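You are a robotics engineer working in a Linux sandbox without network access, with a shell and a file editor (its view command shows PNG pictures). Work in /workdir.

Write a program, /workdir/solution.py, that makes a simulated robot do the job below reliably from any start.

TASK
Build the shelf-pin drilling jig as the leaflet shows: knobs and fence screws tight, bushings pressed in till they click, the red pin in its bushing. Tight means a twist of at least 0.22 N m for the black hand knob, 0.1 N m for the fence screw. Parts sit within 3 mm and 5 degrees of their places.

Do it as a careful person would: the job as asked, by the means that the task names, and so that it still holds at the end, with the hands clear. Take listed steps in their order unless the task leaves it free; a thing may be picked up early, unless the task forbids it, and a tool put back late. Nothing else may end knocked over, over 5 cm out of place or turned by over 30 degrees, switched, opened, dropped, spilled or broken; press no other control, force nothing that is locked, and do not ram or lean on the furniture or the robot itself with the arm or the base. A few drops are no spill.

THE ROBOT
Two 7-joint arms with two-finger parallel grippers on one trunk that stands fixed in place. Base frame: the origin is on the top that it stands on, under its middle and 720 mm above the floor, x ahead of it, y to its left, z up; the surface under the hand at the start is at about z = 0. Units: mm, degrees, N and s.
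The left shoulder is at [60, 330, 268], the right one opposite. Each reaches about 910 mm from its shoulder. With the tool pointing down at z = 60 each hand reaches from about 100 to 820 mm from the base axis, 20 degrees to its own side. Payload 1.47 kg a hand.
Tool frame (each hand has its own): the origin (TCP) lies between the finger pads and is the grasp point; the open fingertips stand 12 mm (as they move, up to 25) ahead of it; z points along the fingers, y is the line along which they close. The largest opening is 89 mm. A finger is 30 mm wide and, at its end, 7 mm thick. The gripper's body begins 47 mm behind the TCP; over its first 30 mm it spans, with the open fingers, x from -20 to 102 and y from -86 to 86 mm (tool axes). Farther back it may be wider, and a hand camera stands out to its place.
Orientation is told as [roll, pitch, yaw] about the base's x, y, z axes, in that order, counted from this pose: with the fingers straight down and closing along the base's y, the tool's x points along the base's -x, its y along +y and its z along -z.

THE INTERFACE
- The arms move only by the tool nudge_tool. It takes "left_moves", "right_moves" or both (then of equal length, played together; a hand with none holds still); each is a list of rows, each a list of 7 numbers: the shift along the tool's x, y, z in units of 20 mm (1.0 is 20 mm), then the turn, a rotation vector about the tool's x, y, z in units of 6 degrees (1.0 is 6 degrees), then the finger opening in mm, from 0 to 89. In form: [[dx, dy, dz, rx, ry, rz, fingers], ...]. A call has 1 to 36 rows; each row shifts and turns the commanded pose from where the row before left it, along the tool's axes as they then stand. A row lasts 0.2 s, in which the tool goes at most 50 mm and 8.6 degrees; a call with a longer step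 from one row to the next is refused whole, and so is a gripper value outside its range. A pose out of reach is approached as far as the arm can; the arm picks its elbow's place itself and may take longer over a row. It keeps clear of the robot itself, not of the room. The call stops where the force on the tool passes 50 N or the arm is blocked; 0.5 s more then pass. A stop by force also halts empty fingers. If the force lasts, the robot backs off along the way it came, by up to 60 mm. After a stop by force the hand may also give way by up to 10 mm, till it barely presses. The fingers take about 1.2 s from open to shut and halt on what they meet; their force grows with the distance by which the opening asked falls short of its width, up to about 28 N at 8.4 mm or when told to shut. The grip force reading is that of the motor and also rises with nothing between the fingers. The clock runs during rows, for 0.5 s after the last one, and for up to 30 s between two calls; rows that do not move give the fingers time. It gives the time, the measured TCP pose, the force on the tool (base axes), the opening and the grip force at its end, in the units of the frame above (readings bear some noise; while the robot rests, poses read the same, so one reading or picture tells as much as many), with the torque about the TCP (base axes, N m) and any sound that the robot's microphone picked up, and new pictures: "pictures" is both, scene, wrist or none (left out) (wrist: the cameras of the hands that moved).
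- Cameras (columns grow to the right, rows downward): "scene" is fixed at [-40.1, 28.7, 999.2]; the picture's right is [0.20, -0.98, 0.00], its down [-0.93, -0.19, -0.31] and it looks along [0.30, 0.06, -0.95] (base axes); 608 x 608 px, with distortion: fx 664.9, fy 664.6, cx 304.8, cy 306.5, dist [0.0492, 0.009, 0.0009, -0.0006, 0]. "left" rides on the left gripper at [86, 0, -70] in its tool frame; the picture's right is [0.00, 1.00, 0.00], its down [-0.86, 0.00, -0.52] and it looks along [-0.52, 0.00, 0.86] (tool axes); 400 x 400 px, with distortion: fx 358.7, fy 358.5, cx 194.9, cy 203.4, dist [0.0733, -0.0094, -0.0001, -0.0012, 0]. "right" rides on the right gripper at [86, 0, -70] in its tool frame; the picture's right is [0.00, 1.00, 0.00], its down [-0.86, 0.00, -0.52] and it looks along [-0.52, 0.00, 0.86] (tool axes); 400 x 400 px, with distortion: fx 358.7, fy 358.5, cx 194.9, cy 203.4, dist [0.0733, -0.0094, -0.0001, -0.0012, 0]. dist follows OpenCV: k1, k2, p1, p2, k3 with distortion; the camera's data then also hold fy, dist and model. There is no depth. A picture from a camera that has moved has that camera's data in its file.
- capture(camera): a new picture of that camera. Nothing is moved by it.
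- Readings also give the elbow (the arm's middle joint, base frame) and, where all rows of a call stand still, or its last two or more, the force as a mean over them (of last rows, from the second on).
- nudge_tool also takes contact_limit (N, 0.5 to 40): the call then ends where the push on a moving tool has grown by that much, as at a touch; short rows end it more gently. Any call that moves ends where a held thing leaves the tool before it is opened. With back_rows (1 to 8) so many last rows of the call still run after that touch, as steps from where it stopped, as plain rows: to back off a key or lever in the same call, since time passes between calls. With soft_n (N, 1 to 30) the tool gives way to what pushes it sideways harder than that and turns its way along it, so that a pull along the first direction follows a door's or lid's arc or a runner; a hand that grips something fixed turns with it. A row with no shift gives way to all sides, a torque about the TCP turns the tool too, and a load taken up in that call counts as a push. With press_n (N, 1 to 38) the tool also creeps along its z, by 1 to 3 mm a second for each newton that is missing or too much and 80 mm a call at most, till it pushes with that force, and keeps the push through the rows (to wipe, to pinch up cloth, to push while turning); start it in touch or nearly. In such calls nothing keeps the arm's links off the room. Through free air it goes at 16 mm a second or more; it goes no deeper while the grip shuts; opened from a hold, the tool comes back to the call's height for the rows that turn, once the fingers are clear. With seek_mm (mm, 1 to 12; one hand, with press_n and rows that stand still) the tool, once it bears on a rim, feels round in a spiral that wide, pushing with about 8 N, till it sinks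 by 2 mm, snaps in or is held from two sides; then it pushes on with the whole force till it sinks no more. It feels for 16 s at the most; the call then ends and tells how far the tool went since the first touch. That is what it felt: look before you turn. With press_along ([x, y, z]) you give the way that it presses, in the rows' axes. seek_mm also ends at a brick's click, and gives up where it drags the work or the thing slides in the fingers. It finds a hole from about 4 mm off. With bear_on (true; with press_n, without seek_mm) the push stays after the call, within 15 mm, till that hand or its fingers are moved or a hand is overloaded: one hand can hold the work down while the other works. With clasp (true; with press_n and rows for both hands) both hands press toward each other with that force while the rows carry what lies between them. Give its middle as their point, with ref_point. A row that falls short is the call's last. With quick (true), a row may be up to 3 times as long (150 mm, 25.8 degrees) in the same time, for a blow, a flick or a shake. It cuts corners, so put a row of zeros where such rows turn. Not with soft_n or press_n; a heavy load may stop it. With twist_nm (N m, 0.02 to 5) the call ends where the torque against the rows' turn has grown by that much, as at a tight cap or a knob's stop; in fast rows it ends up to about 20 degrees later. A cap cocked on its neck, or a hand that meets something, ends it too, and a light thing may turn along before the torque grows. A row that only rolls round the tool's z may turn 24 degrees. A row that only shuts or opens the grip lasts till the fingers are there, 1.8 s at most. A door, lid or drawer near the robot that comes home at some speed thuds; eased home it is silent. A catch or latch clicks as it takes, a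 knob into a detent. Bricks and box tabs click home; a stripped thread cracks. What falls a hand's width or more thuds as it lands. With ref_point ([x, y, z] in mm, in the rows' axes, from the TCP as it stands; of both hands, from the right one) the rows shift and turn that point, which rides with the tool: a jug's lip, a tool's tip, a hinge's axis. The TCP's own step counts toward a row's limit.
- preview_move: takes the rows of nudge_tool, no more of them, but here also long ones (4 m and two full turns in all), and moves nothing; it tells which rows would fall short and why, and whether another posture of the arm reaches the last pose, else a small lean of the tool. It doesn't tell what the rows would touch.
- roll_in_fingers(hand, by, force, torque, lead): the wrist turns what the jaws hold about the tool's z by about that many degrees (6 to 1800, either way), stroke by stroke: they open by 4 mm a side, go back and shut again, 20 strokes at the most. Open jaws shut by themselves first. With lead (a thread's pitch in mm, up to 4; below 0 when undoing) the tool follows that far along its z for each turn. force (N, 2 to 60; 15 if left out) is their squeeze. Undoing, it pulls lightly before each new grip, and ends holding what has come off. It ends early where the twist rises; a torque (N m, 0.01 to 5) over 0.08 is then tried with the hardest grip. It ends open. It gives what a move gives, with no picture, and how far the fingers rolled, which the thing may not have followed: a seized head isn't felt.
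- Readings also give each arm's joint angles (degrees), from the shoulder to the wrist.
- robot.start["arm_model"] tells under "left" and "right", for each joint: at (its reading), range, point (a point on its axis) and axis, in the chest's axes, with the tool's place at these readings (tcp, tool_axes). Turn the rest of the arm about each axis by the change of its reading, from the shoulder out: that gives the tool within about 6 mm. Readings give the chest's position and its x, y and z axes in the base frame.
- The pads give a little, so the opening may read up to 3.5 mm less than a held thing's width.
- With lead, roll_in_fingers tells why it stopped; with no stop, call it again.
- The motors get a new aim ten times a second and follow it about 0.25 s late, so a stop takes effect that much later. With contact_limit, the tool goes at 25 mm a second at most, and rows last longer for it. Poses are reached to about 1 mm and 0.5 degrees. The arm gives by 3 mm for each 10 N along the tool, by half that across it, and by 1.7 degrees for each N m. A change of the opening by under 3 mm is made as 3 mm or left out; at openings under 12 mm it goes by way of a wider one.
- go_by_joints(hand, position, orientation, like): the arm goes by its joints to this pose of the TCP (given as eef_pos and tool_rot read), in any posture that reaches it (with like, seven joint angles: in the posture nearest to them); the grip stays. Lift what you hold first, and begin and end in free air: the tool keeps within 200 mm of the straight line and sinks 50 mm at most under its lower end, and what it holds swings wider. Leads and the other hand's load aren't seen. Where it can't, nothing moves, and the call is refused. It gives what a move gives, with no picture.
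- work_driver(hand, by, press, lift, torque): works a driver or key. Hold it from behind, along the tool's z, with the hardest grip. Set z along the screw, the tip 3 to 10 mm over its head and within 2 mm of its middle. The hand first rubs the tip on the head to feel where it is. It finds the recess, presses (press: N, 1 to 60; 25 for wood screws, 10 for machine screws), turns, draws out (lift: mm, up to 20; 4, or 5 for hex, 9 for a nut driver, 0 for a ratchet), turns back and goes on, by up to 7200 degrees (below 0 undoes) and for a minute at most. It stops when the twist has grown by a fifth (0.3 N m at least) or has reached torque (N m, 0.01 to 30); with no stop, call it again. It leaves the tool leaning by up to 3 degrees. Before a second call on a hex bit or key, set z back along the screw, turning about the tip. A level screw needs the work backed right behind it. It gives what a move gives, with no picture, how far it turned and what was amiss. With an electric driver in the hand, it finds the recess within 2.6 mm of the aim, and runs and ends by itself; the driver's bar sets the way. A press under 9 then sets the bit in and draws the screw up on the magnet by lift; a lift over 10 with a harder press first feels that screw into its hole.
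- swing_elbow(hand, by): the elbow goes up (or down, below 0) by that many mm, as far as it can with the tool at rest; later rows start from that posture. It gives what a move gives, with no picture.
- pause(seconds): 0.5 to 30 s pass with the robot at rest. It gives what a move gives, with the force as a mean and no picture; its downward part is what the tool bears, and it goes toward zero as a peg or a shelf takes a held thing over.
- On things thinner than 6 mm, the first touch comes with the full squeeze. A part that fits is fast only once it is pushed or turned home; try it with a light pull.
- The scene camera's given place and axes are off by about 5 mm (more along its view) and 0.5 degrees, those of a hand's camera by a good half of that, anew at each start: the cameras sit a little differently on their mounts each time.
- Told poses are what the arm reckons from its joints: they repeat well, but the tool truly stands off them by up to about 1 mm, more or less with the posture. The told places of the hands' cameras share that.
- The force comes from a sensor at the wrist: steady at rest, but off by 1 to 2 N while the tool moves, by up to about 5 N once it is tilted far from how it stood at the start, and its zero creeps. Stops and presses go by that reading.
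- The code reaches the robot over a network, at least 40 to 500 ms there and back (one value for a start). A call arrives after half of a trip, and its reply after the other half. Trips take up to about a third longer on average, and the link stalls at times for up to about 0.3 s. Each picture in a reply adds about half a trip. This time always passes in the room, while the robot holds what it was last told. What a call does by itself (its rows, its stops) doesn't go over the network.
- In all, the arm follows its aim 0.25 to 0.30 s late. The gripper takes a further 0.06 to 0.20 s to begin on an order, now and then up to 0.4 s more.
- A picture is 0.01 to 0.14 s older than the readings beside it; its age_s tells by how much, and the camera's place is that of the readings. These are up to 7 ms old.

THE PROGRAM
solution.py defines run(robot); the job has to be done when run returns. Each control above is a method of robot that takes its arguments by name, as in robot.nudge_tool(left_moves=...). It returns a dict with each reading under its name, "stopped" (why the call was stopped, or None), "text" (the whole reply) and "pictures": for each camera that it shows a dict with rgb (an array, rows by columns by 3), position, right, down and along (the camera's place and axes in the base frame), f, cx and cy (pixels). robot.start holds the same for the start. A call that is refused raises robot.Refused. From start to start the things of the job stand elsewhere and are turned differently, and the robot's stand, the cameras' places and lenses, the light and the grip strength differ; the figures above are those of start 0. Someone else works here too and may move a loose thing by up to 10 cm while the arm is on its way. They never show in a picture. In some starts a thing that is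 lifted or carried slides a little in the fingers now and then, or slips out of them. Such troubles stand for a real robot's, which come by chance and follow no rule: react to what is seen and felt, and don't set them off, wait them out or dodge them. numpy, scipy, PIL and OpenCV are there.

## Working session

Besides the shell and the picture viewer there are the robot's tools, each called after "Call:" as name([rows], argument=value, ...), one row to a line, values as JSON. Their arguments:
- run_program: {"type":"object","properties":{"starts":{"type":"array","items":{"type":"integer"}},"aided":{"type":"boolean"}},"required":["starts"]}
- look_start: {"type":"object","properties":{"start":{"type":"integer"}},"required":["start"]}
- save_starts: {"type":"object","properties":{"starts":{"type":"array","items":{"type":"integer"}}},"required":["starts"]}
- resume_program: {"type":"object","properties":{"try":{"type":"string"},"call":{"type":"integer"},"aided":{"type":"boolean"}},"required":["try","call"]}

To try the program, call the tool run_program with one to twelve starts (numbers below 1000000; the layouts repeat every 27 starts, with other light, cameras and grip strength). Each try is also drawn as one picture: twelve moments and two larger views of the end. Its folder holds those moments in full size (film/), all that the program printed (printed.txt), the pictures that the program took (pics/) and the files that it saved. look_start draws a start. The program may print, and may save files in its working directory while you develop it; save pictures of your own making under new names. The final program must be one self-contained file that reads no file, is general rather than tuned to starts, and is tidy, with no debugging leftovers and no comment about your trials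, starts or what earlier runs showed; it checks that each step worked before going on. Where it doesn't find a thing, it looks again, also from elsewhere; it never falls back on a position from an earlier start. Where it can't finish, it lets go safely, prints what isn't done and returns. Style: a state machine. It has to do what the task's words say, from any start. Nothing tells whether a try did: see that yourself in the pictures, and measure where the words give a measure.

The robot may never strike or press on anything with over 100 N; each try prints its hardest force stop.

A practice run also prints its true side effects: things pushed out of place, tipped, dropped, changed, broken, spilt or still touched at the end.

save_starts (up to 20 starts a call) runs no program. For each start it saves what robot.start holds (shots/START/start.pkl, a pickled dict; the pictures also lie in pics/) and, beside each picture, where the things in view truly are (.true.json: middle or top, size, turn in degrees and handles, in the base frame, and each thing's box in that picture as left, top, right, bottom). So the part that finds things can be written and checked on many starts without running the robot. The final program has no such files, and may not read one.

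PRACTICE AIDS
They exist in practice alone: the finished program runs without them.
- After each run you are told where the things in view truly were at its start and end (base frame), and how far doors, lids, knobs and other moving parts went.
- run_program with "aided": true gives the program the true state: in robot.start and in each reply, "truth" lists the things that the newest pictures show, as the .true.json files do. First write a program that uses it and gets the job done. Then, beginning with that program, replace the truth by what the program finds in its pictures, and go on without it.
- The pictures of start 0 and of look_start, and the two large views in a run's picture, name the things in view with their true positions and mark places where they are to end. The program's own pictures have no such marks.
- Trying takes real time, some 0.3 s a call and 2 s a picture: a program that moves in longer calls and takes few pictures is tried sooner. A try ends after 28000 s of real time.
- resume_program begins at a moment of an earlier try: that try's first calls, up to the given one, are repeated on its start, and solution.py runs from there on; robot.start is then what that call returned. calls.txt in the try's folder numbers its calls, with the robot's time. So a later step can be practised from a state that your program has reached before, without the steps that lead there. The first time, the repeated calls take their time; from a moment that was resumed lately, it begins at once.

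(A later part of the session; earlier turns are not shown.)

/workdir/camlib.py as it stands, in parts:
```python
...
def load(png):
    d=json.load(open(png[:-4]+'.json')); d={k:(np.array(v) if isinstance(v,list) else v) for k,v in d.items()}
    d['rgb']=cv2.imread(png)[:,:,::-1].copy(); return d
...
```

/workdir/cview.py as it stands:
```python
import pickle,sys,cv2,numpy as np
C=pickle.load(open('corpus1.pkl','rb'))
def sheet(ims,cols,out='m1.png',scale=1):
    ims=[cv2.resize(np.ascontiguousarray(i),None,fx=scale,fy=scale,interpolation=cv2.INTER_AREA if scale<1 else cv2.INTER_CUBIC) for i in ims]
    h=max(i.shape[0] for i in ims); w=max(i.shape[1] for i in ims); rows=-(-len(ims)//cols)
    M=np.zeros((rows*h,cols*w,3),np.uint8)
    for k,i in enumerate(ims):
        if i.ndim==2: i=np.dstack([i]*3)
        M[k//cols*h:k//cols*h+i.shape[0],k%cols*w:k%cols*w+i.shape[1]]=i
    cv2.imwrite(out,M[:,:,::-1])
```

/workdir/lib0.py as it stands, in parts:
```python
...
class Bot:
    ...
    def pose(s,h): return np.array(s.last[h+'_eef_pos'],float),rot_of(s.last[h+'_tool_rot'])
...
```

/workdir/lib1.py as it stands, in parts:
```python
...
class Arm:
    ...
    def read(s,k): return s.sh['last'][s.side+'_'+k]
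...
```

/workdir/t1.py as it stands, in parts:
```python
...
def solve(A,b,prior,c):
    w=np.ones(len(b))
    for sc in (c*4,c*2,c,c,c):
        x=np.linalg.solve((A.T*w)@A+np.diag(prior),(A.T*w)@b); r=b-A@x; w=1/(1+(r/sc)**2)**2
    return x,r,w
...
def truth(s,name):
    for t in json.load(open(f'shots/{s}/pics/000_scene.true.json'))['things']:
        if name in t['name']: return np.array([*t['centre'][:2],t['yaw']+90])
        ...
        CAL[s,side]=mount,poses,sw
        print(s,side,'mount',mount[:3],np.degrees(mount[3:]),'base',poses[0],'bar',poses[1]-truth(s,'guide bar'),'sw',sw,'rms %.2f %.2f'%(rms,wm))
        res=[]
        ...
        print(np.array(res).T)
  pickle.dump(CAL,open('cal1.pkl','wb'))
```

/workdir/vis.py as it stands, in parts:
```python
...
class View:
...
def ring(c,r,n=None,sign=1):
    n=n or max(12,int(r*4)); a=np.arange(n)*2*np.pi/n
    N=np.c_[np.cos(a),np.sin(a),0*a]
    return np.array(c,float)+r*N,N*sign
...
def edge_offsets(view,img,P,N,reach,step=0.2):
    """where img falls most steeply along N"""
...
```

View /workdir/m1.png

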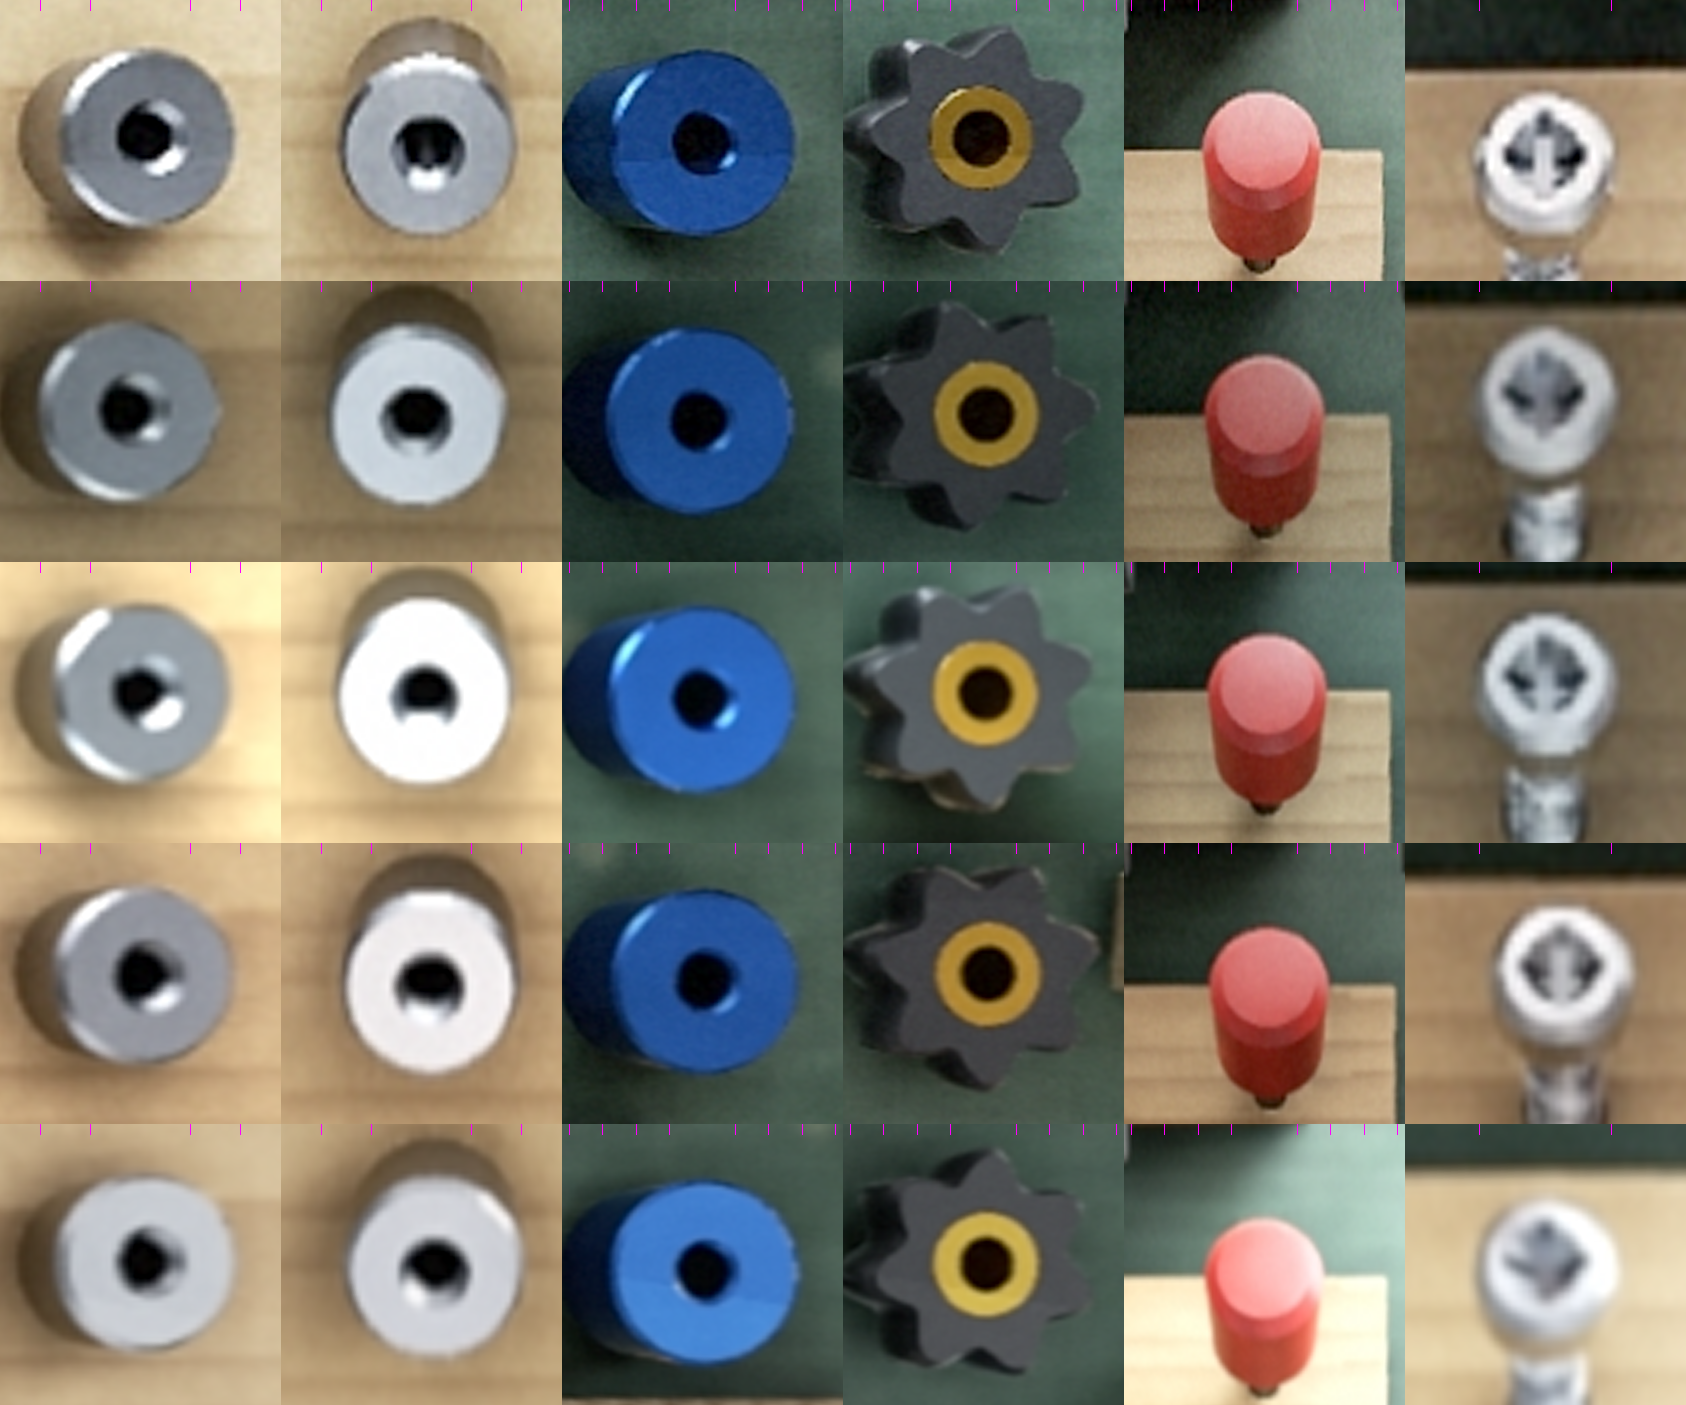

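```bash
cd /workdir && cat > t3.py <<'EOF'
from cview import *; from vis import *
from t1 import solve,rows,base_model,bar_model,observe,truth
np.set_printoptions(suppress=True,linewidth=200,precision=2)
CAL=pickle.load(open('cal1.pkl','rb'))
def fit_ring(v,c,r,z,ch):
    img=v.lin@np.array(ch,np.float32); c=np.array(c,float); dr=0
    for reach in(2.5,1.2,1):
        P,N=ring((*c,z),r+dr,36); t,w=edge_offsets(v,img,P,N,reach); k=w>0.1
        if k.sum()<28: return None
        x,res,w=solve(np.c_[N[k,:2],np.ones(k.sum())],t[k],np.full(3,0.01),reach/3); c+=x[:2]; dr+=x[2]
    return c,r+dr
for s,V in sorted(C.items()):
    mount,poses,sw=CAL[s,'left']; b=truth(s,'base')[:2]
    print(s,'base off',poses[0][:2]-b,poses[0][2].round(2))
    for v0 in V:
        if v0['tag']!='bushing': continue
        v=View(v0['pic'],mount); A=[];y=[];rs=[]
        for dx in(-16,36):
            for dy in(205,255,305):
                q=b+[dx,dy]; f=fit_ring(v,q+poses[0][:2]-b,9,32.2,(-.4,0,1))
                if f is None: continue
                d=(q-v.eye[:2])/(v.eye[2]-32.2); o=q-b-[10,255]
                A+=[[1,0,d[0],-o[1]],[0,1,d[1],o[0]]]; y+=list(f[0]-q); rs.append(f[1])
                if np.linalg.norm(q-v0['pos'][:2])<5: own=f[0]-q
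        A=np.array(A);y=np.array(y); x=np.linalg.lstsq(A,y,rcond=None)[0]
        print('   n',len(rs),'own',own,'xy',x[:2],'dz %.2f'%x[2],'rot %.2f'%np.degrees(x[3]),'rms %.2f'%(y-A@x).std(),'r %.2f'%np.mean(rs))
EOF
python t3.py
```

```text
3 base off [-0.17  0.15] -0.02
   n 4 own [ 0.02 -0.68] xy [-0.12 -0.03] dz 0.87 rot 0.09 rms 0.27 r 9.05
   n 4 own [-0.18 -0.26] xy [-0.34 -0.32] dz 0.05 rot -0.04 rms 0.17 r 8.55
   n 4 own [ 0.15 -0.95] xy [-0.39 -0.89] dz -0.92 rot -0.30 rms 0.44 r 8.81
   n 3 own [-1.01 -0.26] xy [-0.52 -0.21] dz 1.28 rot -0.11 rms 0.08 r 8.25
4 base off [1.11 1.09] 0.33
   n 4 own [0.91 0.87] xy [0.61 0.93] dz 0.08 rot 0.14 rms 0.14 r 8.45
   n 4 own [0.28 1.03] xy [0.02 0.98] dz -0.10 rot 0.26 rms 0.10 r 8.62
   n 4 own [0.73 0.63] xy [1.02 0.02] dz -0.60 rot 0.41 rms 0.15 r 8.40
   n 3 own [0.28 0.77] xy [1.1  0.75] dz 1.00 rot 0.36 rms 0.10 r 8.47
5 base off [0.89 0.17] -0.23
   n 4 own [0.83 1.1 ] xy [1.05 1.22] dz 0.34 rot -0.26 rms 0.05 r 8.73
   n 4 own [0.36 0.96] xy [1.18 0.82] dz 0.75 rot -0.22 rms 0.19 r 8.48
   n 4 own [0.59 0.91] xy [0.33 0.9 ] dz 0.30 rot -0.01 rms 0.16 r 8.71
   n 3 own [-0.06  0.65] xy [0.38 0.76] dz 1.13 rot -0.26 rms 0.02 r 8.25
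9 base off [0.9  0.49] -0.02
   n 4 own [0.39 0.77] xy [0.58 0.68] dz 0.25 rot -0.22 rms 0.17 r 8.62
   n 4 own [ 0.52 -0.07] xy [ 0.76 -0.14] dz 0.15 rot -0.22 rms 0.09 r 8.56
   n 4 own [0.9  0.54] xy [0.9  0.64] dz 0.93 rot 0.18 rms 0.18 r 8.94
   n 3 own [ 0.35 -0.04] xy [ 0.55 -0.02] dz 0.63 rot -0.11 rms 0.05 r 8.42
14 base off [ 0.67 -0.33] -0.08
   n 4 own [ 0.63 -0.32] xy [ 0.92 -0.55] dz 0.02 rot -0.32 rms 0.06 r 8.51
   n 4 own [ 0.25 -0.25] xy [ 0.81 -0.42] dz 0.83 rot -0.08 rms 0.14 r 8.55
   n 4 own [ 0.79 -0.55] xy [ 0.84 -0.2 ] dz 0.96 rot -0.12 rms 0.16 r 8.91
   n 4 own [ 0.13 -0.48] xy [ 0.79 -0.39] dz 1.20 rot -0.10 rms 0.14 r 8.33
21 base off [-0.29 -0.54] 0.18
   n 4 own [-0.13 -0.58] xy [-0.03 -0.72] dz -0.00 rot -0.12 rms 0.12 r 8.46
   n 4 own [-0.63 -0.9 ] xy [-0.71 -0.93] dz 0.07 rot 0.12 rms 0.06 r 8.63
   n 4 own [-0.04 -1.05] xy [-0.01 -1.03] dz 0.22 rot 0.08 rms 0.07 r 8.54
   n 4 own [-0.46 -0.91] xy [-0.02 -0.92] dz 0.62 rot 0.09 rms 0.07 r 8.64
```

```bash
cd /workdir && python - <<'EOF'
from cview import *
ims=[]
for s in (3,4,5,9):
    V=C[s]
    ims+=[v['pic']['rgb'][::-1,::-1] for v in V if v['tag']=='over']
sheet(ims,5,scale=0.9)
EOF
python - <<'EOF'
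import json,numpy as np
for s in range(27):
    T=json.load(open(f'/workdir/shots/{s}/pics/000_scene.true.json'))['things']
    for t in T:
        if 'leaflet' in t['name']: print(s,t['centre'],t['size'],t['yaw'],end=' | ')
EOF
```

```text
8 [568.0, 17.0, 133.0] [420.0, 193.0, 265.0] -90.0 | 
```

View /workdir/m1.png

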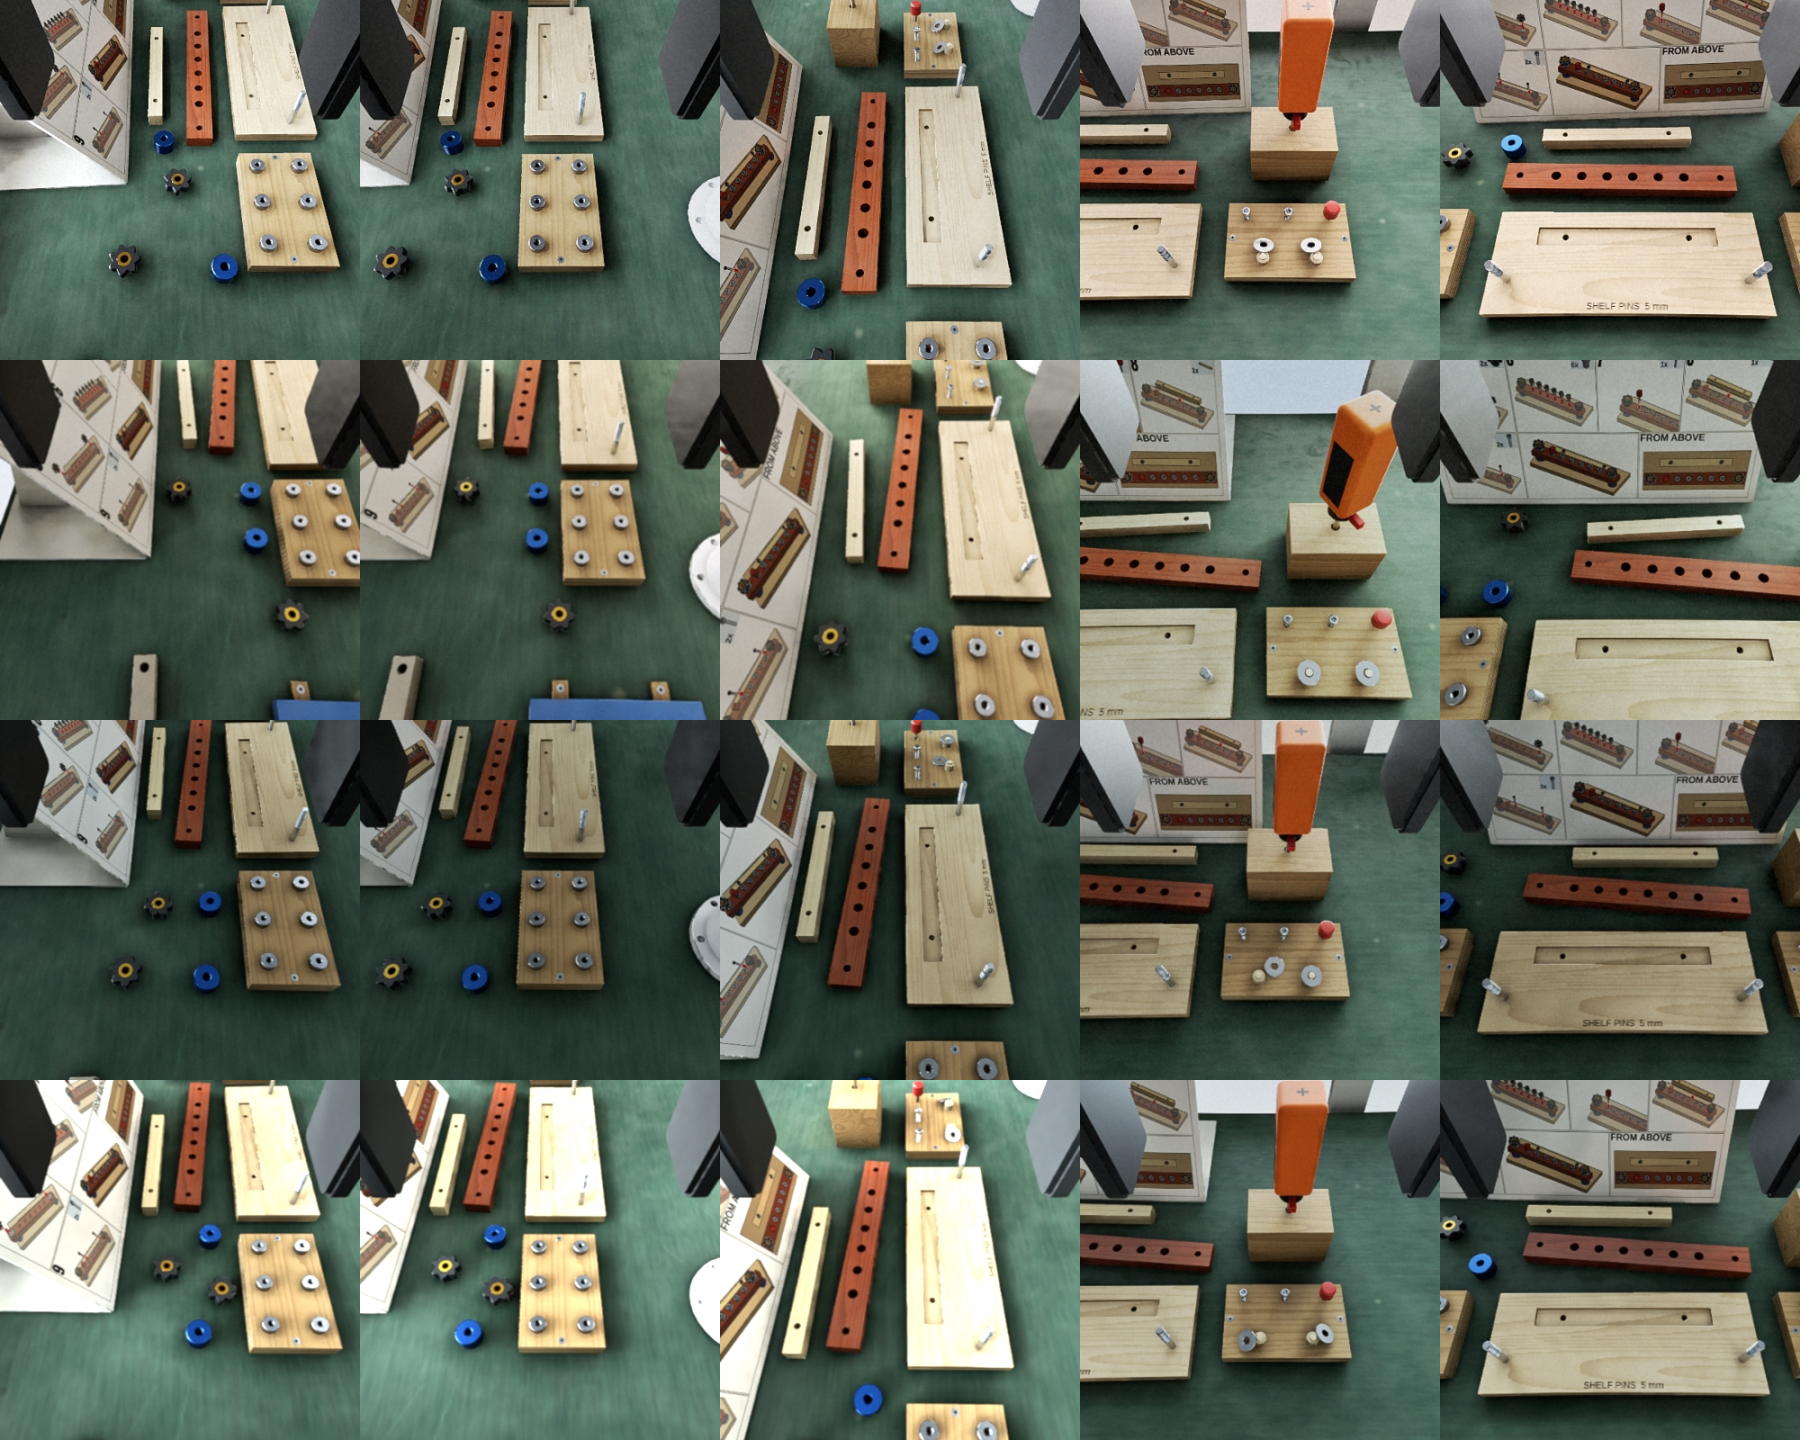

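```bash
mkdir -p /workdir/src && cd /workdir/src && cat > a_head.py <<'EOF'
"""Builds the shelf-pin drilling jig with two arms, their wrist cameras and their sense of touch.

Lengths are in mm, angles in degrees. A pose is (x, y, heading). A thing's own y runs along its
length; on the jig, x points from the guide bar to the fence and y to the pin's end.
"""
from collections import namedtuple
from functools import cached_property, partial

import cv2
import numpy as np
from scipy.ndimage import gaussian_filter1d, maximum_filter
from scipy.spatial.transform import Rotation

# The kit: half widths, half lengths and heights; places on the jig and on the trays.
BASE, BAR, FENCE = (55, 146, 18), (18, 143, 18), (10, 100, 20)
BUSHING_TRAY, PARTS_TRAY, LEAFLET = (45, 72.5, 24), (45, 72.5, 18), (60, 210, 0)
BAR_X, FENCE_X = -23, 25
STUD_YS, SCREW_YS, BUSHING_YS = (-125, 125), (70, -70), (-80, -48, -16, 16, 48, 80)
STUD_TOP, SPACER_TOP, BAR_TOP, WASHER_TOP, KNOB_TOP = 74, 38, 56, 58, 80.5
BUSHING_TOP, POCKET_FLOOR, FENCE_TOP = 65, 14, 34
TRAY_BUSHINGS = [(x, y) for y in (-50, 0, 50) for x in (-26, 26)]
TRAY_SCREWS, TRAY_PIN, TRAY_PEGS = [(26, 50), (26, 0)], (26, -50), [(-26, 30), (-26, -30)]
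DRIVER_HALF, DRIVER_TOP, DRIVER_LENGTH, STAND_TOP = 21, 226, 220, 70
LEAFLET_SLOPE = 2.0
LOBE = 360 / 7
THREAD_PITCH = 1.25


class Trouble(Exception):
    """A step did not work."""


def turn(angle):
    """The rotation about the vertical by this angle."""
    return Rotation.from_euler("z", angle, degrees=True).as_matrix()


def spot(pose, x, y):
    """Where the point (x, y) of a thing with this pose lies."""
    return np.asarray(pose[:2], float) + turn(pose[2])[:2, :2] @ (x, y)


def wrap(angle, period):
    return (angle + period / 2) % period - period / 2


def ramp(value, low, high):
    return np.clip((value - low) / (high - low), 0, 1)


def robust_solve(matrix, values, prior, scale):
    """Least squares that ignores outliers; gives the solution and what it leaves unexplained."""
    weights = np.ones(len(values))
    for width in (4 * scale, 2 * scale, scale, scale, scale):
        weighted = matrix.T * weights
        solution = np.linalg.solve(weighted @ matrix + np.diag(prior), weighted @ values)
        rest = values - matrix @ solution
        weights = 1 / (1 + (rest / width) ** 2) ** 2
    return solution, rest


EOF
cat > b_view.py <<'EOF'
# ---------------------------------------------------------------- pictures

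Block = namedtuple("Block", "origin axes low high")


def block(pose, size, bottom=0):
    """The space that a thing of this size takes up."""
    return Block(np.array([*pose[:2], bottom]), turn(pose[2]), (-size[0], -size[1], 0), size)


class View:
    """A wrist picture with the camera's pose, the tool's pose and what stands in front of the lens."""

    def __init__(self, picture, correction, tcp, tool, blocks):
        self.picture, self.tcp, self.tool, self.blocks = picture, tcp, tool, blocks
        self.rgb = np.asarray(picture["rgb"], np.float32) / 255
        self.linear = self.rgb ** 2.2
        self.remount(correction)

    def remount(self, correction):
        """Shifts and turns the told camera pose, in the camera's own axes."""
        told = camera_axes(self.picture)
        self.eye = np.array(self.picture["position"], float) + told @ correction[:3]
        self.axes = told @ Rotation.from_rotvec(correction[3:]).as_matrix()

    def pixels(self, points):
        lens = self.picture
        ahead = (points - self.eye) @ self.axes
        x, y = (np.clip(ahead[..., k] / np.maximum(ahead[..., 2], 1), -1.5, 1.5) for k in (0, 1))
        k1, k2, p1, p2, k3 = lens.get("dist", [0] * 5)
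        r2 = x * x + y * y
        radial = 1 + r2 * (k1 + r2 * (k2 + r2 * k3))
        u = lens["f"] * (x * radial + 2 * p1 * x * y + p2 * (r2 + 2 * x * x)) + lens["cx"]
        v = lens.get("fy", lens["f"]) * (y * radial + p1 * (r2 + 2 * y * y) + 2 * p2 * x * y) + lens["cy"]
        return u.astype(np.float32), v.astype(np.float32)

    def sample(self, image, points):
        """The image's values at a two-dimensional array of points in space."""
        return cv2.remap(image, *self.pixels(points), cv2.INTER_CUBIC, borderMode=cv2.BORDER_REPLICATE)

    def sees(self, points, blocks=()):
        """Which points lie in the picture with nothing known in front of them."""
        u, v = self.pixels(points)
        rows, columns = self.rgb.shape[:2]
        clear = (u > 4) & (v > 4) & (u < columns - 5) & (v < rows - 5)
        for origin, axes, low, high in (*self.blocks, *blocks):
            start, ray = (self.eye - origin) @ axes, (points - self.eye) @ axes + 1e-9
            first, second = (low - start) / ray, (high - start) / ray
            enter, leave = np.minimum(first, second).max(-1), np.maximum(first, second).min(-1)
            clear &= ~((enter < leave) & (enter > 0) & (enter < 0.98))
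        return clear

    @cached_property
    def colours(self):
        """For each pixel, how much it looks like each of the colours of the job."""
        red, green, blue = cv2.split(cv2.GaussianBlur(self.rgb, (0, 0), 0.7))

        def lead(one, other):
            return (one - other) / (one + other + 0.04)

        is_blue = ramp(lead(blue, green), 0.06, 0.14) * ramp(lead(blue, red), 0.15, 0.3)
        is_table = ramp(lead(green, red), 0.03, 0.08) * ramp(lead(green, blue), -0.08, -0.02)
        is_red = ramp(lead(red, green), 0.15, 0.26)
        is_wood = ramp(lead(red, blue), 0.05, 0.12) * (1 - is_table)
        other = (1 - is_table) * (1 - is_blue) * (1 - is_red)
        return {"table": is_table, "blue": is_blue, "red": is_red, "other": other,
                "wood": is_wood * (1 - is_red), "grey": other * (1 - is_wood),
                "orange": ramp(lead(red, blue), 0.1, 0.2) * ramp(lead(red, green), 0.03, 0.08),
                "light": np.log(red + green + 0.1)}


def camera_axes(picture):
    axes = np.array([picture["right"], picture["down"], picture["along"]], float).T
    return Rotation.from_matrix(axes).as_matrix()


# ---------------------------------------------------------------- finding things by their colours

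class Chart:
    """Views laid onto one level plane, in which shapes are looked for."""

    def __init__(self, views, centre, half, height, step):
        half = np.broadcast_to(half, 2)
        self.xs, self.ys = (centre[k] + np.arange(-half[k], half[k] + step / 2, step) for k in (0, 1))
        self.points = np.stack(np.broadcast_arrays(self.xs[:, None], self.ys, float(height)), -1)
        self.step, self.views, self.maps = step, views, {}
        self.seen = [view.sees(self.points).astype(np.float32) for view in views]
        self.count = sum(self.seen)

    def colour(self, name):
        if name not in self.maps:
            self.maps[name] = sum(seen * view.sample(view.colours[name], self.points)
                                  for view, seen in zip(self.views, self.seen))
        return self.maps[name]

    def grid(self, radius):
        return np.meshgrid(*[np.arange(-(radius // self.step), radius // self.step + 1) * self.step] * 2,
                           indexing="ij")

    def mean(self, name, shape, share=0.6):
        """A colour's mean over the shape laid at each point; NaN where too little of it is seen."""
        kernel = shape.astype(np.float32) / shape.sum()
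        total, count, seen = (cv2.filter2D(image, -1, kernel, borderType=cv2.BORDER_CONSTANT)
                              for image in (self.colour(name), self.count, np.sign(self.count)))
        return np.where(seen > share, total / np.maximum(count, 1e-3), np.nan)

    def ring(self, name, inner, outer, share=0.6):
        distance = np.hypot(*self.grid(outer))
        return self.mean(name, (distance >= inner) & (distance <= outer), share)

    def peaks(self, score, floor, apart):
        """The places where the score is highest, best first."""
        score = np.nan_to_num(score, nan=-1)
        size = int(2 * apart / self.step) | 1
        rows, columns = np.nonzero((score == maximum_filter(score, size)) & (score > floor))
        found = []
        for k in np.argsort(-score[rows, columns]):
            place = np.array([self.xs[rows[k]], self.ys[columns[k]]])
            if all(np.linalg.norm(place - other) > apart for other, _ in found):
                found.append((place, score[rows[k], columns[k]]))
        return found


def find_boards(views, centre, half, size, colour, headings):
    """Poses at which a rectangle of this colour lies on the table, best first."""
    chart = Chart(views, centre, np.add(half, size[1] + 20), size[2], 3)
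    x, y = chart.grid(np.hypot(*size[:2]) + 20)
    scores = []
    for heading in headings:
        cos, sin = np.cos(np.radians(heading)), np.sin(np.radians(heading))
        across, along = abs(x * cos + y * sin) - size[0], abs(y * cos - x * sin) - size[1]
        inside, rim = (across < 0) & (along < 0), (np.maximum(across, along) > -8)
        beside = (across > 1) & (across < 14) & (along < 0)
        beyond = (along > 1) & (along < 14) & (across < 0)
        ends = np.nan_to_num(chart.mean(colour, beyond, 0.2), nan=0.5)
        body = np.minimum(chart.mean(colour, inside), chart.mean(colour, inside & rim, 0.4))
        scores.append(np.nan_to_num(body * (1 - chart.mean(colour, beside, 0.3)) * (1 - 0.4 * ends), nan=-1))
    best = np.argmax(scores, 0)
    return [np.array([*place, headings[best[chart.xs == place[0], chart.ys == place[1]][0]]])
            for place, _ in chart.peaks(np.max(scores, 0), 0.35, 25)]


def spacer_score(chart):
    hole = ramp(chart.ring("light", 6, 12) - chart.ring("light", 0, 3), 0.0, 0.3)
    return chart.ring("blue", 6, 13) * (1 - chart.ring("blue", 22, 30, 0.3)) * (0.5 + 0.5 * hole)


def knob_score(chart):
    brass = chart.ring("light", 4.5, 7)
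    star = ramp(brass - chart.ring("light", 9, 13), 0.2, 0.7)
    bore = ramp(brass - chart.ring("light", 0, 3), 0.1, 0.5)
    return star * bore * chart.ring("grey", 9, 13) * ramp(chart.ring("table", 20, 30, 0.3), 0.1, 0.3)


def bushing_score(chart):
    bore = ramp(chart.ring("light", 4.5, 8) - chart.ring("light", 0, 2.5), 0.05, 0.4)
    return chart.ring("grey", 4, 8) * (1 - chart.ring("grey", 11, 14, 0.3)) * bore


def pin_score(chart):
    return chart.ring("red", 5, 8.5) * (1 - chart.ring("red", 10.5, 13, 0.3)) * 1.3


def screw_score(chart):
    return chart.ring("grey", 0, 5) * (1 - chart.ring("grey", 6.5, 9, 0.3))


def driver_score(chart):
    return chart.ring("orange", 8, 19) * (1 - chart.ring("orange", 26, 34, 0.3)) * 1.3


def find_round(views, centre, half, height, score, step=1.0):
    """Places at which the top of a round thing is seen at this height, best first."""
    chart = Chart(views, centre, np.add(half, 35), height, step)
    return [place for place, _ in chart.peaks(score(chart), 0.4, 12) if np.all(abs(place - centre) <= half)]


EOF
cat > ../t4.py <<'EOF'
from cview import *
import time,json
exec(open('src/a_head.py').read()); exec(open('src/b_view.py').read())
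np.set_printoptions(suppress=True,linewidth=200,precision=1)
CAL=pickle.load(open('cal1.pkl','rb'))
def tipof(w): return float(np.interp(w,[28,36,45,60,75,89],[25.2,24.6,23.5,21.2,17.5,12.3]))
def mk(s,v0,cal=True):
    w=v0['width']/2; t=tipof(v0['width']); m=3 if cal else 7
    bl=[Block(v0['pos'],v0['rot'],(-15-m,lo,-60),(15+m,hi,t+m)) for lo,hi in((w-m,w+45),(-w-45,-w+m))]
    return View(v0['pic'],CAL[s,v0['side']][0] if cal else np.zeros(6),v0['pos'],v0['rot'],bl)
def truths(s,name):
    return [np.array([*t['centre'][:2],t['yaw']+90]) for t in json.load(open(f'shots/{s}/pics/000_scene.true.json'))['things'] if name in t['name']]
if __name__=='__main__':
  for s,V in sorted(C.items()):
    ov=[mk(s,v,False) for v in V if v['tag']=='over']
    H=np.arange(-30,31,3); t0=time.time()
    print('START',s,truths(s,'base'),truths(s,'guide bar'),truths(s,'jig fence'))
    for name,size,col,vs in(('base',BASE,'other',ov[2:3]),('bar',BAR,'red',ov[2:3]),('fence',FENCE,'other',ov[2:3]),('btray',BUSHING_TRAY,'other',ov[1:2]),('ptray',PARTS_TRAY,'other',ov[3:4])):
        print('  ',name,*find_boards(vs,(350,80),(200,400),size,col,H)[:4])
    print('   spacer',*find_round(ov[:2],(400,300),(200,200),20,spacer_score,1.5),'T',*truths(s,'spacer'))
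    print('   knob',*find_round(ov[:2],(400,300),(200,200),22.5,knob_score,1.5),'T',*truths(s,'knob'))
    print('   bushing',*find_round(ov[:2],(300,300),(200,200),33,bushing_score,1))
    print('   pin',*find_round(ov[3:4],(300,-200),(200,200),49,pin_score,1),'screw',*find_round(ov[3:4],(300,-200),(200,200),38,screw_score,1))
    print('   %.1f s'%(time.time()-t0))
EOF
cd .. && python t4.py
```

```text
START 3 [array([270.,  60.,   0.])] [array([374.,  69.,  -1.])] [array([440.,  74.,   1.])]
   base [272.  63.   0.] [ 272. -120.    0.] [479. 120.   3.] [ 269. -246.   -3.]
   bar [374.  72.   0.]
   fence [438.  76.   3.] [ 321. -197.    0.] [ 381. -221.    3.] [516. 112. -21.]
   btray [282.5 316.5   0. ] [435.5 118.5   0. ] [282.5 151.5   0. ]
   ptray [ 273.5 -196.5    0. ] [282.5 -19.5   0. ] [465.5 -28.5   0. ] [282.5  28.5   0. ]
   spacer [355.5 389. ] [424.5 218. ] T [424. 213.   7.] [354. 388.   5.]
   knob [465.  381.5] [408. 281.] T [405. 279.   9.]
   bushing [309. 317.] [257. 267.] [257. 367.] [309. 267.] [308. 367.] [257. 317.] [392. 292.] [448. 389.]
   pin [ 301. -246.] [ 428. -212.] [335. -79.] [ 499. -114.] [487. -33.] [ 460. -234.] [ 456. -199.] [358. -80.] [483. -68.] [485. -96.] [484. -82.] [483. -53.] [361. -65.] [364. -10.] [333. -34.] [335. -15.] [334. -54.] screw [ 305. -198.] [ 305. -148.] [ 265. -162.] [ 263. -175.] [251. -64.] [ 272. -261.] [ 475. -309.] [ 264. -215.] [ 266. -228.] [ 472. -252.] [ 473. -183.] [ 272. -134.] [ 473. -167.] [440. -32.] [ 484. -148.] [ 445. -149.] [ 460. -144.] [456. -30.]
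   4.1 s
START 4 [array([220.,  10.,   0.])] [array([332., -21.,  -5.])] [array([397.,   8.,   4.])]
   base [224.  12.   0.] [494. 138.   0.] [224. -51.   0.] [494.   6.   0.]
   bar [332. -18.  -6.]
   fence [396.  16.   3.] [450. -35.   3.] [ 477. -146.   27.] [ 390. -263.    9.]
   btray [477.5 244.5   0. ] [231.5 274.5   0. ] [480.5 307.5   0. ] [420.5  58.5   0. ]
   ptray [ 225.5 -244.5    0. ] [414.5 -22.5   0. ] [468.5 -46.5   3. ] [ 348.5 -268.5   -3. ]
   spacer [310.5 282.5] [309.  207.5] [300.  459.5] T [308. 206. -11.] [309. 282.   1.]
   knob [283.5 378.5] [406.5 201.5] T [406. 203. -14.] [283. 379.  40.]
   bushing [205. 215.] [257. 265.] [205. 265.] [257. 315.] [205. 315.] [256. 215.] [408. 226.]
   pin [ 248. -290.] [ 372. -284.] [445. -32.] [446. -85.] [ 287. -154.] [446. -59.] [ 414. -251.] [ 383. -265.] [ 289. -119.] [ 307. -154.] [319. -61.] [315. -79.] [ 405. -300.] [ 476. -256.] [ 493. -260.] [323. -34.] screw [ 251. -244.] [ 252. -194.] [ 222. -304.] [ 418. -265.] [ 418. -118.] [ 221. -178.] [ 196. -113.] [ 339. -314.] [380. -95.] [ 404. -314.] [ 474. -286.] [ 392. -298.] [392. -63.] [ 409. -245.] [ 230. -131.] [ 193. -208.] [ 195. -264.] [227. -99.] [ 204. -133.] [ 261. -103.] [ 452. -279.] [ 244. -131.] [ 407. -205.] [ 183. -305.] [ 243. -100.] [ 362. -315.] [261. -35.]
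   3.9 s
START 5 [array([270.,  60.,   0.])] [array([380.,  44.,  -5.])] [array([443.,  30.,   0.])]
   base [275.  60.   0.] [ 275. -129.    0.] [ 272. -252.   -3.] [488.  69.   0.]
   bar [383.  45.  -6.]
   fence [444.  31.  -3.] [ 321. -203.    0.] [ 381. -230.    3.] [ 450. -227.   12.]
   btray [282.5 319.5   0. ] [438.5   4.5  -3. ] [261.5 148.5   0. ] [435.5 -43.5  18. ]
   ptray [ 279.5 -193.5    0. ] [282.5 -16.5   0. ] [ 405.5 -217.5    3. ] [285.5  25.5   0. ]
   spacer [369.  285.5] [375.  378.5] T [365. 285.   4.] [372. 380.  21.]
   knob [432.  288.5] [463.5 374. ] T [428. 290.  -7.]
   bushing [255. 264.] [256. 314.] [308. 264.] [309. 314.] [256. 364.] [309. 366.] [100. 293.]
   pin [ 304. -242.] [ 428. -205.] [ 477. -134.] [335. -99.] [480. -45.] [ 358. -100.] [477. -95.] [ 476. -109.] [476. -81.] [ 460. -228.] [ 460. -191.] screw [ 307. -194.] [ 307. -145.] [262. -55.] [ 275. -256.] [ 270. -187.] [ 257. -181.] [ 468. -259.] [ 446. -139.] [ 246. -220.] [ 259. -229.] [ 461. -140.] [ 275. -132.] [ 478. -157.]
   4.0 s
START 9 [array([270.,  60.,   0.])] [array([383.,  44.,  -5.])] [array([446.,  93.,  -1.])]
   base [269.  63.   0.] [488. 135.  -3.] [485.  81.   0.] [ 272. -120.    0.]
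   bar [383.  48.  -6.]
   fence [444. 100.  -3.] [ 321. -197.    0.] [480.  16.  -3.] [ 378. -221.    3.]
   btray [279.5 322.5   0. ] [477.5 271.5  18. ] [282.5 151.5   0. ]
   ptray [ 279.5 -196.5    0. ] [282.5 -16.5   0. ] [ 405.5 -220.5    3. ] [ 405.5 -190.5    3. ]
   spacer [382.5 372.5] [364.5 243.5] T [365. 237.  -1.] [383. 370.   1.]
   knob [355.5 321.5] [421.5 291.5] T [354. 319.   3.]
   bushing [255. 268.] [255. 318.] [307. 268.] [255. 368.] [307. 318.] [307. 368.]
   pin [ 304. -243.] [481. -27.] [ 428. -207.] [337. -99.] [481. -50.] [342. -27.] [ 460. -230.] [361. -87.] [338. -68.] [366. -21.] [364. -47.] [ 460. -193.] screw [ 307. -146.] [ 307. -195.] [253. -64.] [ 275. -257.] [ 265. -234.] [ 252. -241.] [ 274. -132.] [451. -84.] [ 469. -259.] [ 243. -150.] [ 257. -149.] [ 470. -178.] [ 468. -151.] [283. -85.]
   4.1 s
START 14 [array([270.,  60.,   0.])] [array([378.,  57.,  -5.])] [array([455.,  54.,  -5.])]
   base [266.  63.   0.] [ 269. -114.    0.] [488.  99.  -3.] [ 419. -264.    3.]
   bar [371.  60.  -6.] [380. 153.  -6.]
   fence [447.  58.  -6.] [447. 103.  -3.] [ 315. -194.    0.] [ 372. -215.    3.]
   btray [276.5 316.5   0. ] [276.5 151.5   0. ] [486.5 253.5  18. ] [459.5  -1.5 -12. ]
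   ptray [ 279.5 -193.5    0. ] [285.5 -16.5   0. ] [468.5 -31.5   0. ] [ 447.5 -193.5    0. ]
   spacer [363.  396.5] [348. 248.] T [352. 242.   3.] [367. 397.  -3.]
   knob [405.  267.5] [450.  192.5] T [456. 188.   2.]
   bushing [252. 268.] [252. 317.] [252. 366.] [303. 317.] [303. 366.] [303. 268.] [238. 160.] [446. 218.] [393. 283.]
   pin [ 307. -242.] [ 427. -205.] [489. -69.] [332. -87.] [355. -88.] [486. -23.] [ 458. -227.] [485. -37.] [ 459. -189.] [485. -51.] [ 352. -233.] [ 353. -161.] [ 352. -203.] screw [ 308. -144.] [ 308. -193.] [262. -56.] [ 264. -175.] [ 259. -228.] [ 461. -104.] [ 481. -105.] [ 277. -253.]
   4.3 s
START 21 [array([270.,  60.,   0.])] [array([372.,  86.,  -3.])] [array([443.,  52.,   1.])]
   base [272.  63.   0.] [482. 102.   0.] [ 272. -117.    0.] [ 275. -246.    0.]
   bar [371.  87.  -3.] [377. 174.  -3.]
   fence [441.  58.   3.] [ 321. -197.    0.] [ 378. -221.    3.] [486. 157.   0.]
   btray [279.5 319.5   0. ] [282.5 151.5   0. ] [459.5 -22.5  -9. ]
   ptray [ 276.5 -190.5    0. ] [276.5 -16.5   0. ] [459.5 -22.5   0. ] [ 399.5 -217.5    3. ]
   spacer [369.  363.5] [348.  282.5] T [348. 279.   8.] [369. 364. -14.]
   knob [411.  276.5] [477.  300.5] T [411. 275.  21.]
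   bushing [256. 316.] [256. 365.] [307. 365.] [256. 267.] [307. 267.] [308. 316.] [105. 295.]
   pin [ 295. -241.] [484. -41.] [ 483. -129.] [ 424. -205.] [327. -60.] [350. -60.] [ 483. -104.] [483. -75.] [483. -90.] [ 455. -228.] [ 455. -192.] screw [ 301. -144.] [ 300. -194.] [ 247. -163.] [246. -61.] [ 229. -259.] [ 308. -259.] [212. -83.] [420. -19.] [ 393. -260.] [ 268. -129.] [ 463. -259.] [ 395. -210.] [419. -55.] [ 448. -230.] [ 238. -184.] [ 465. -177.] [434. -22.] [211. -45.] [433. -50.] [ 451. -140.] [ 469. -162.] [ 270. -258.] [238. -83.] [ 240. -217.] [212. -28.] [252. -83.] [ 468. -143.] [ 469. -304.]
   4.0 s
```

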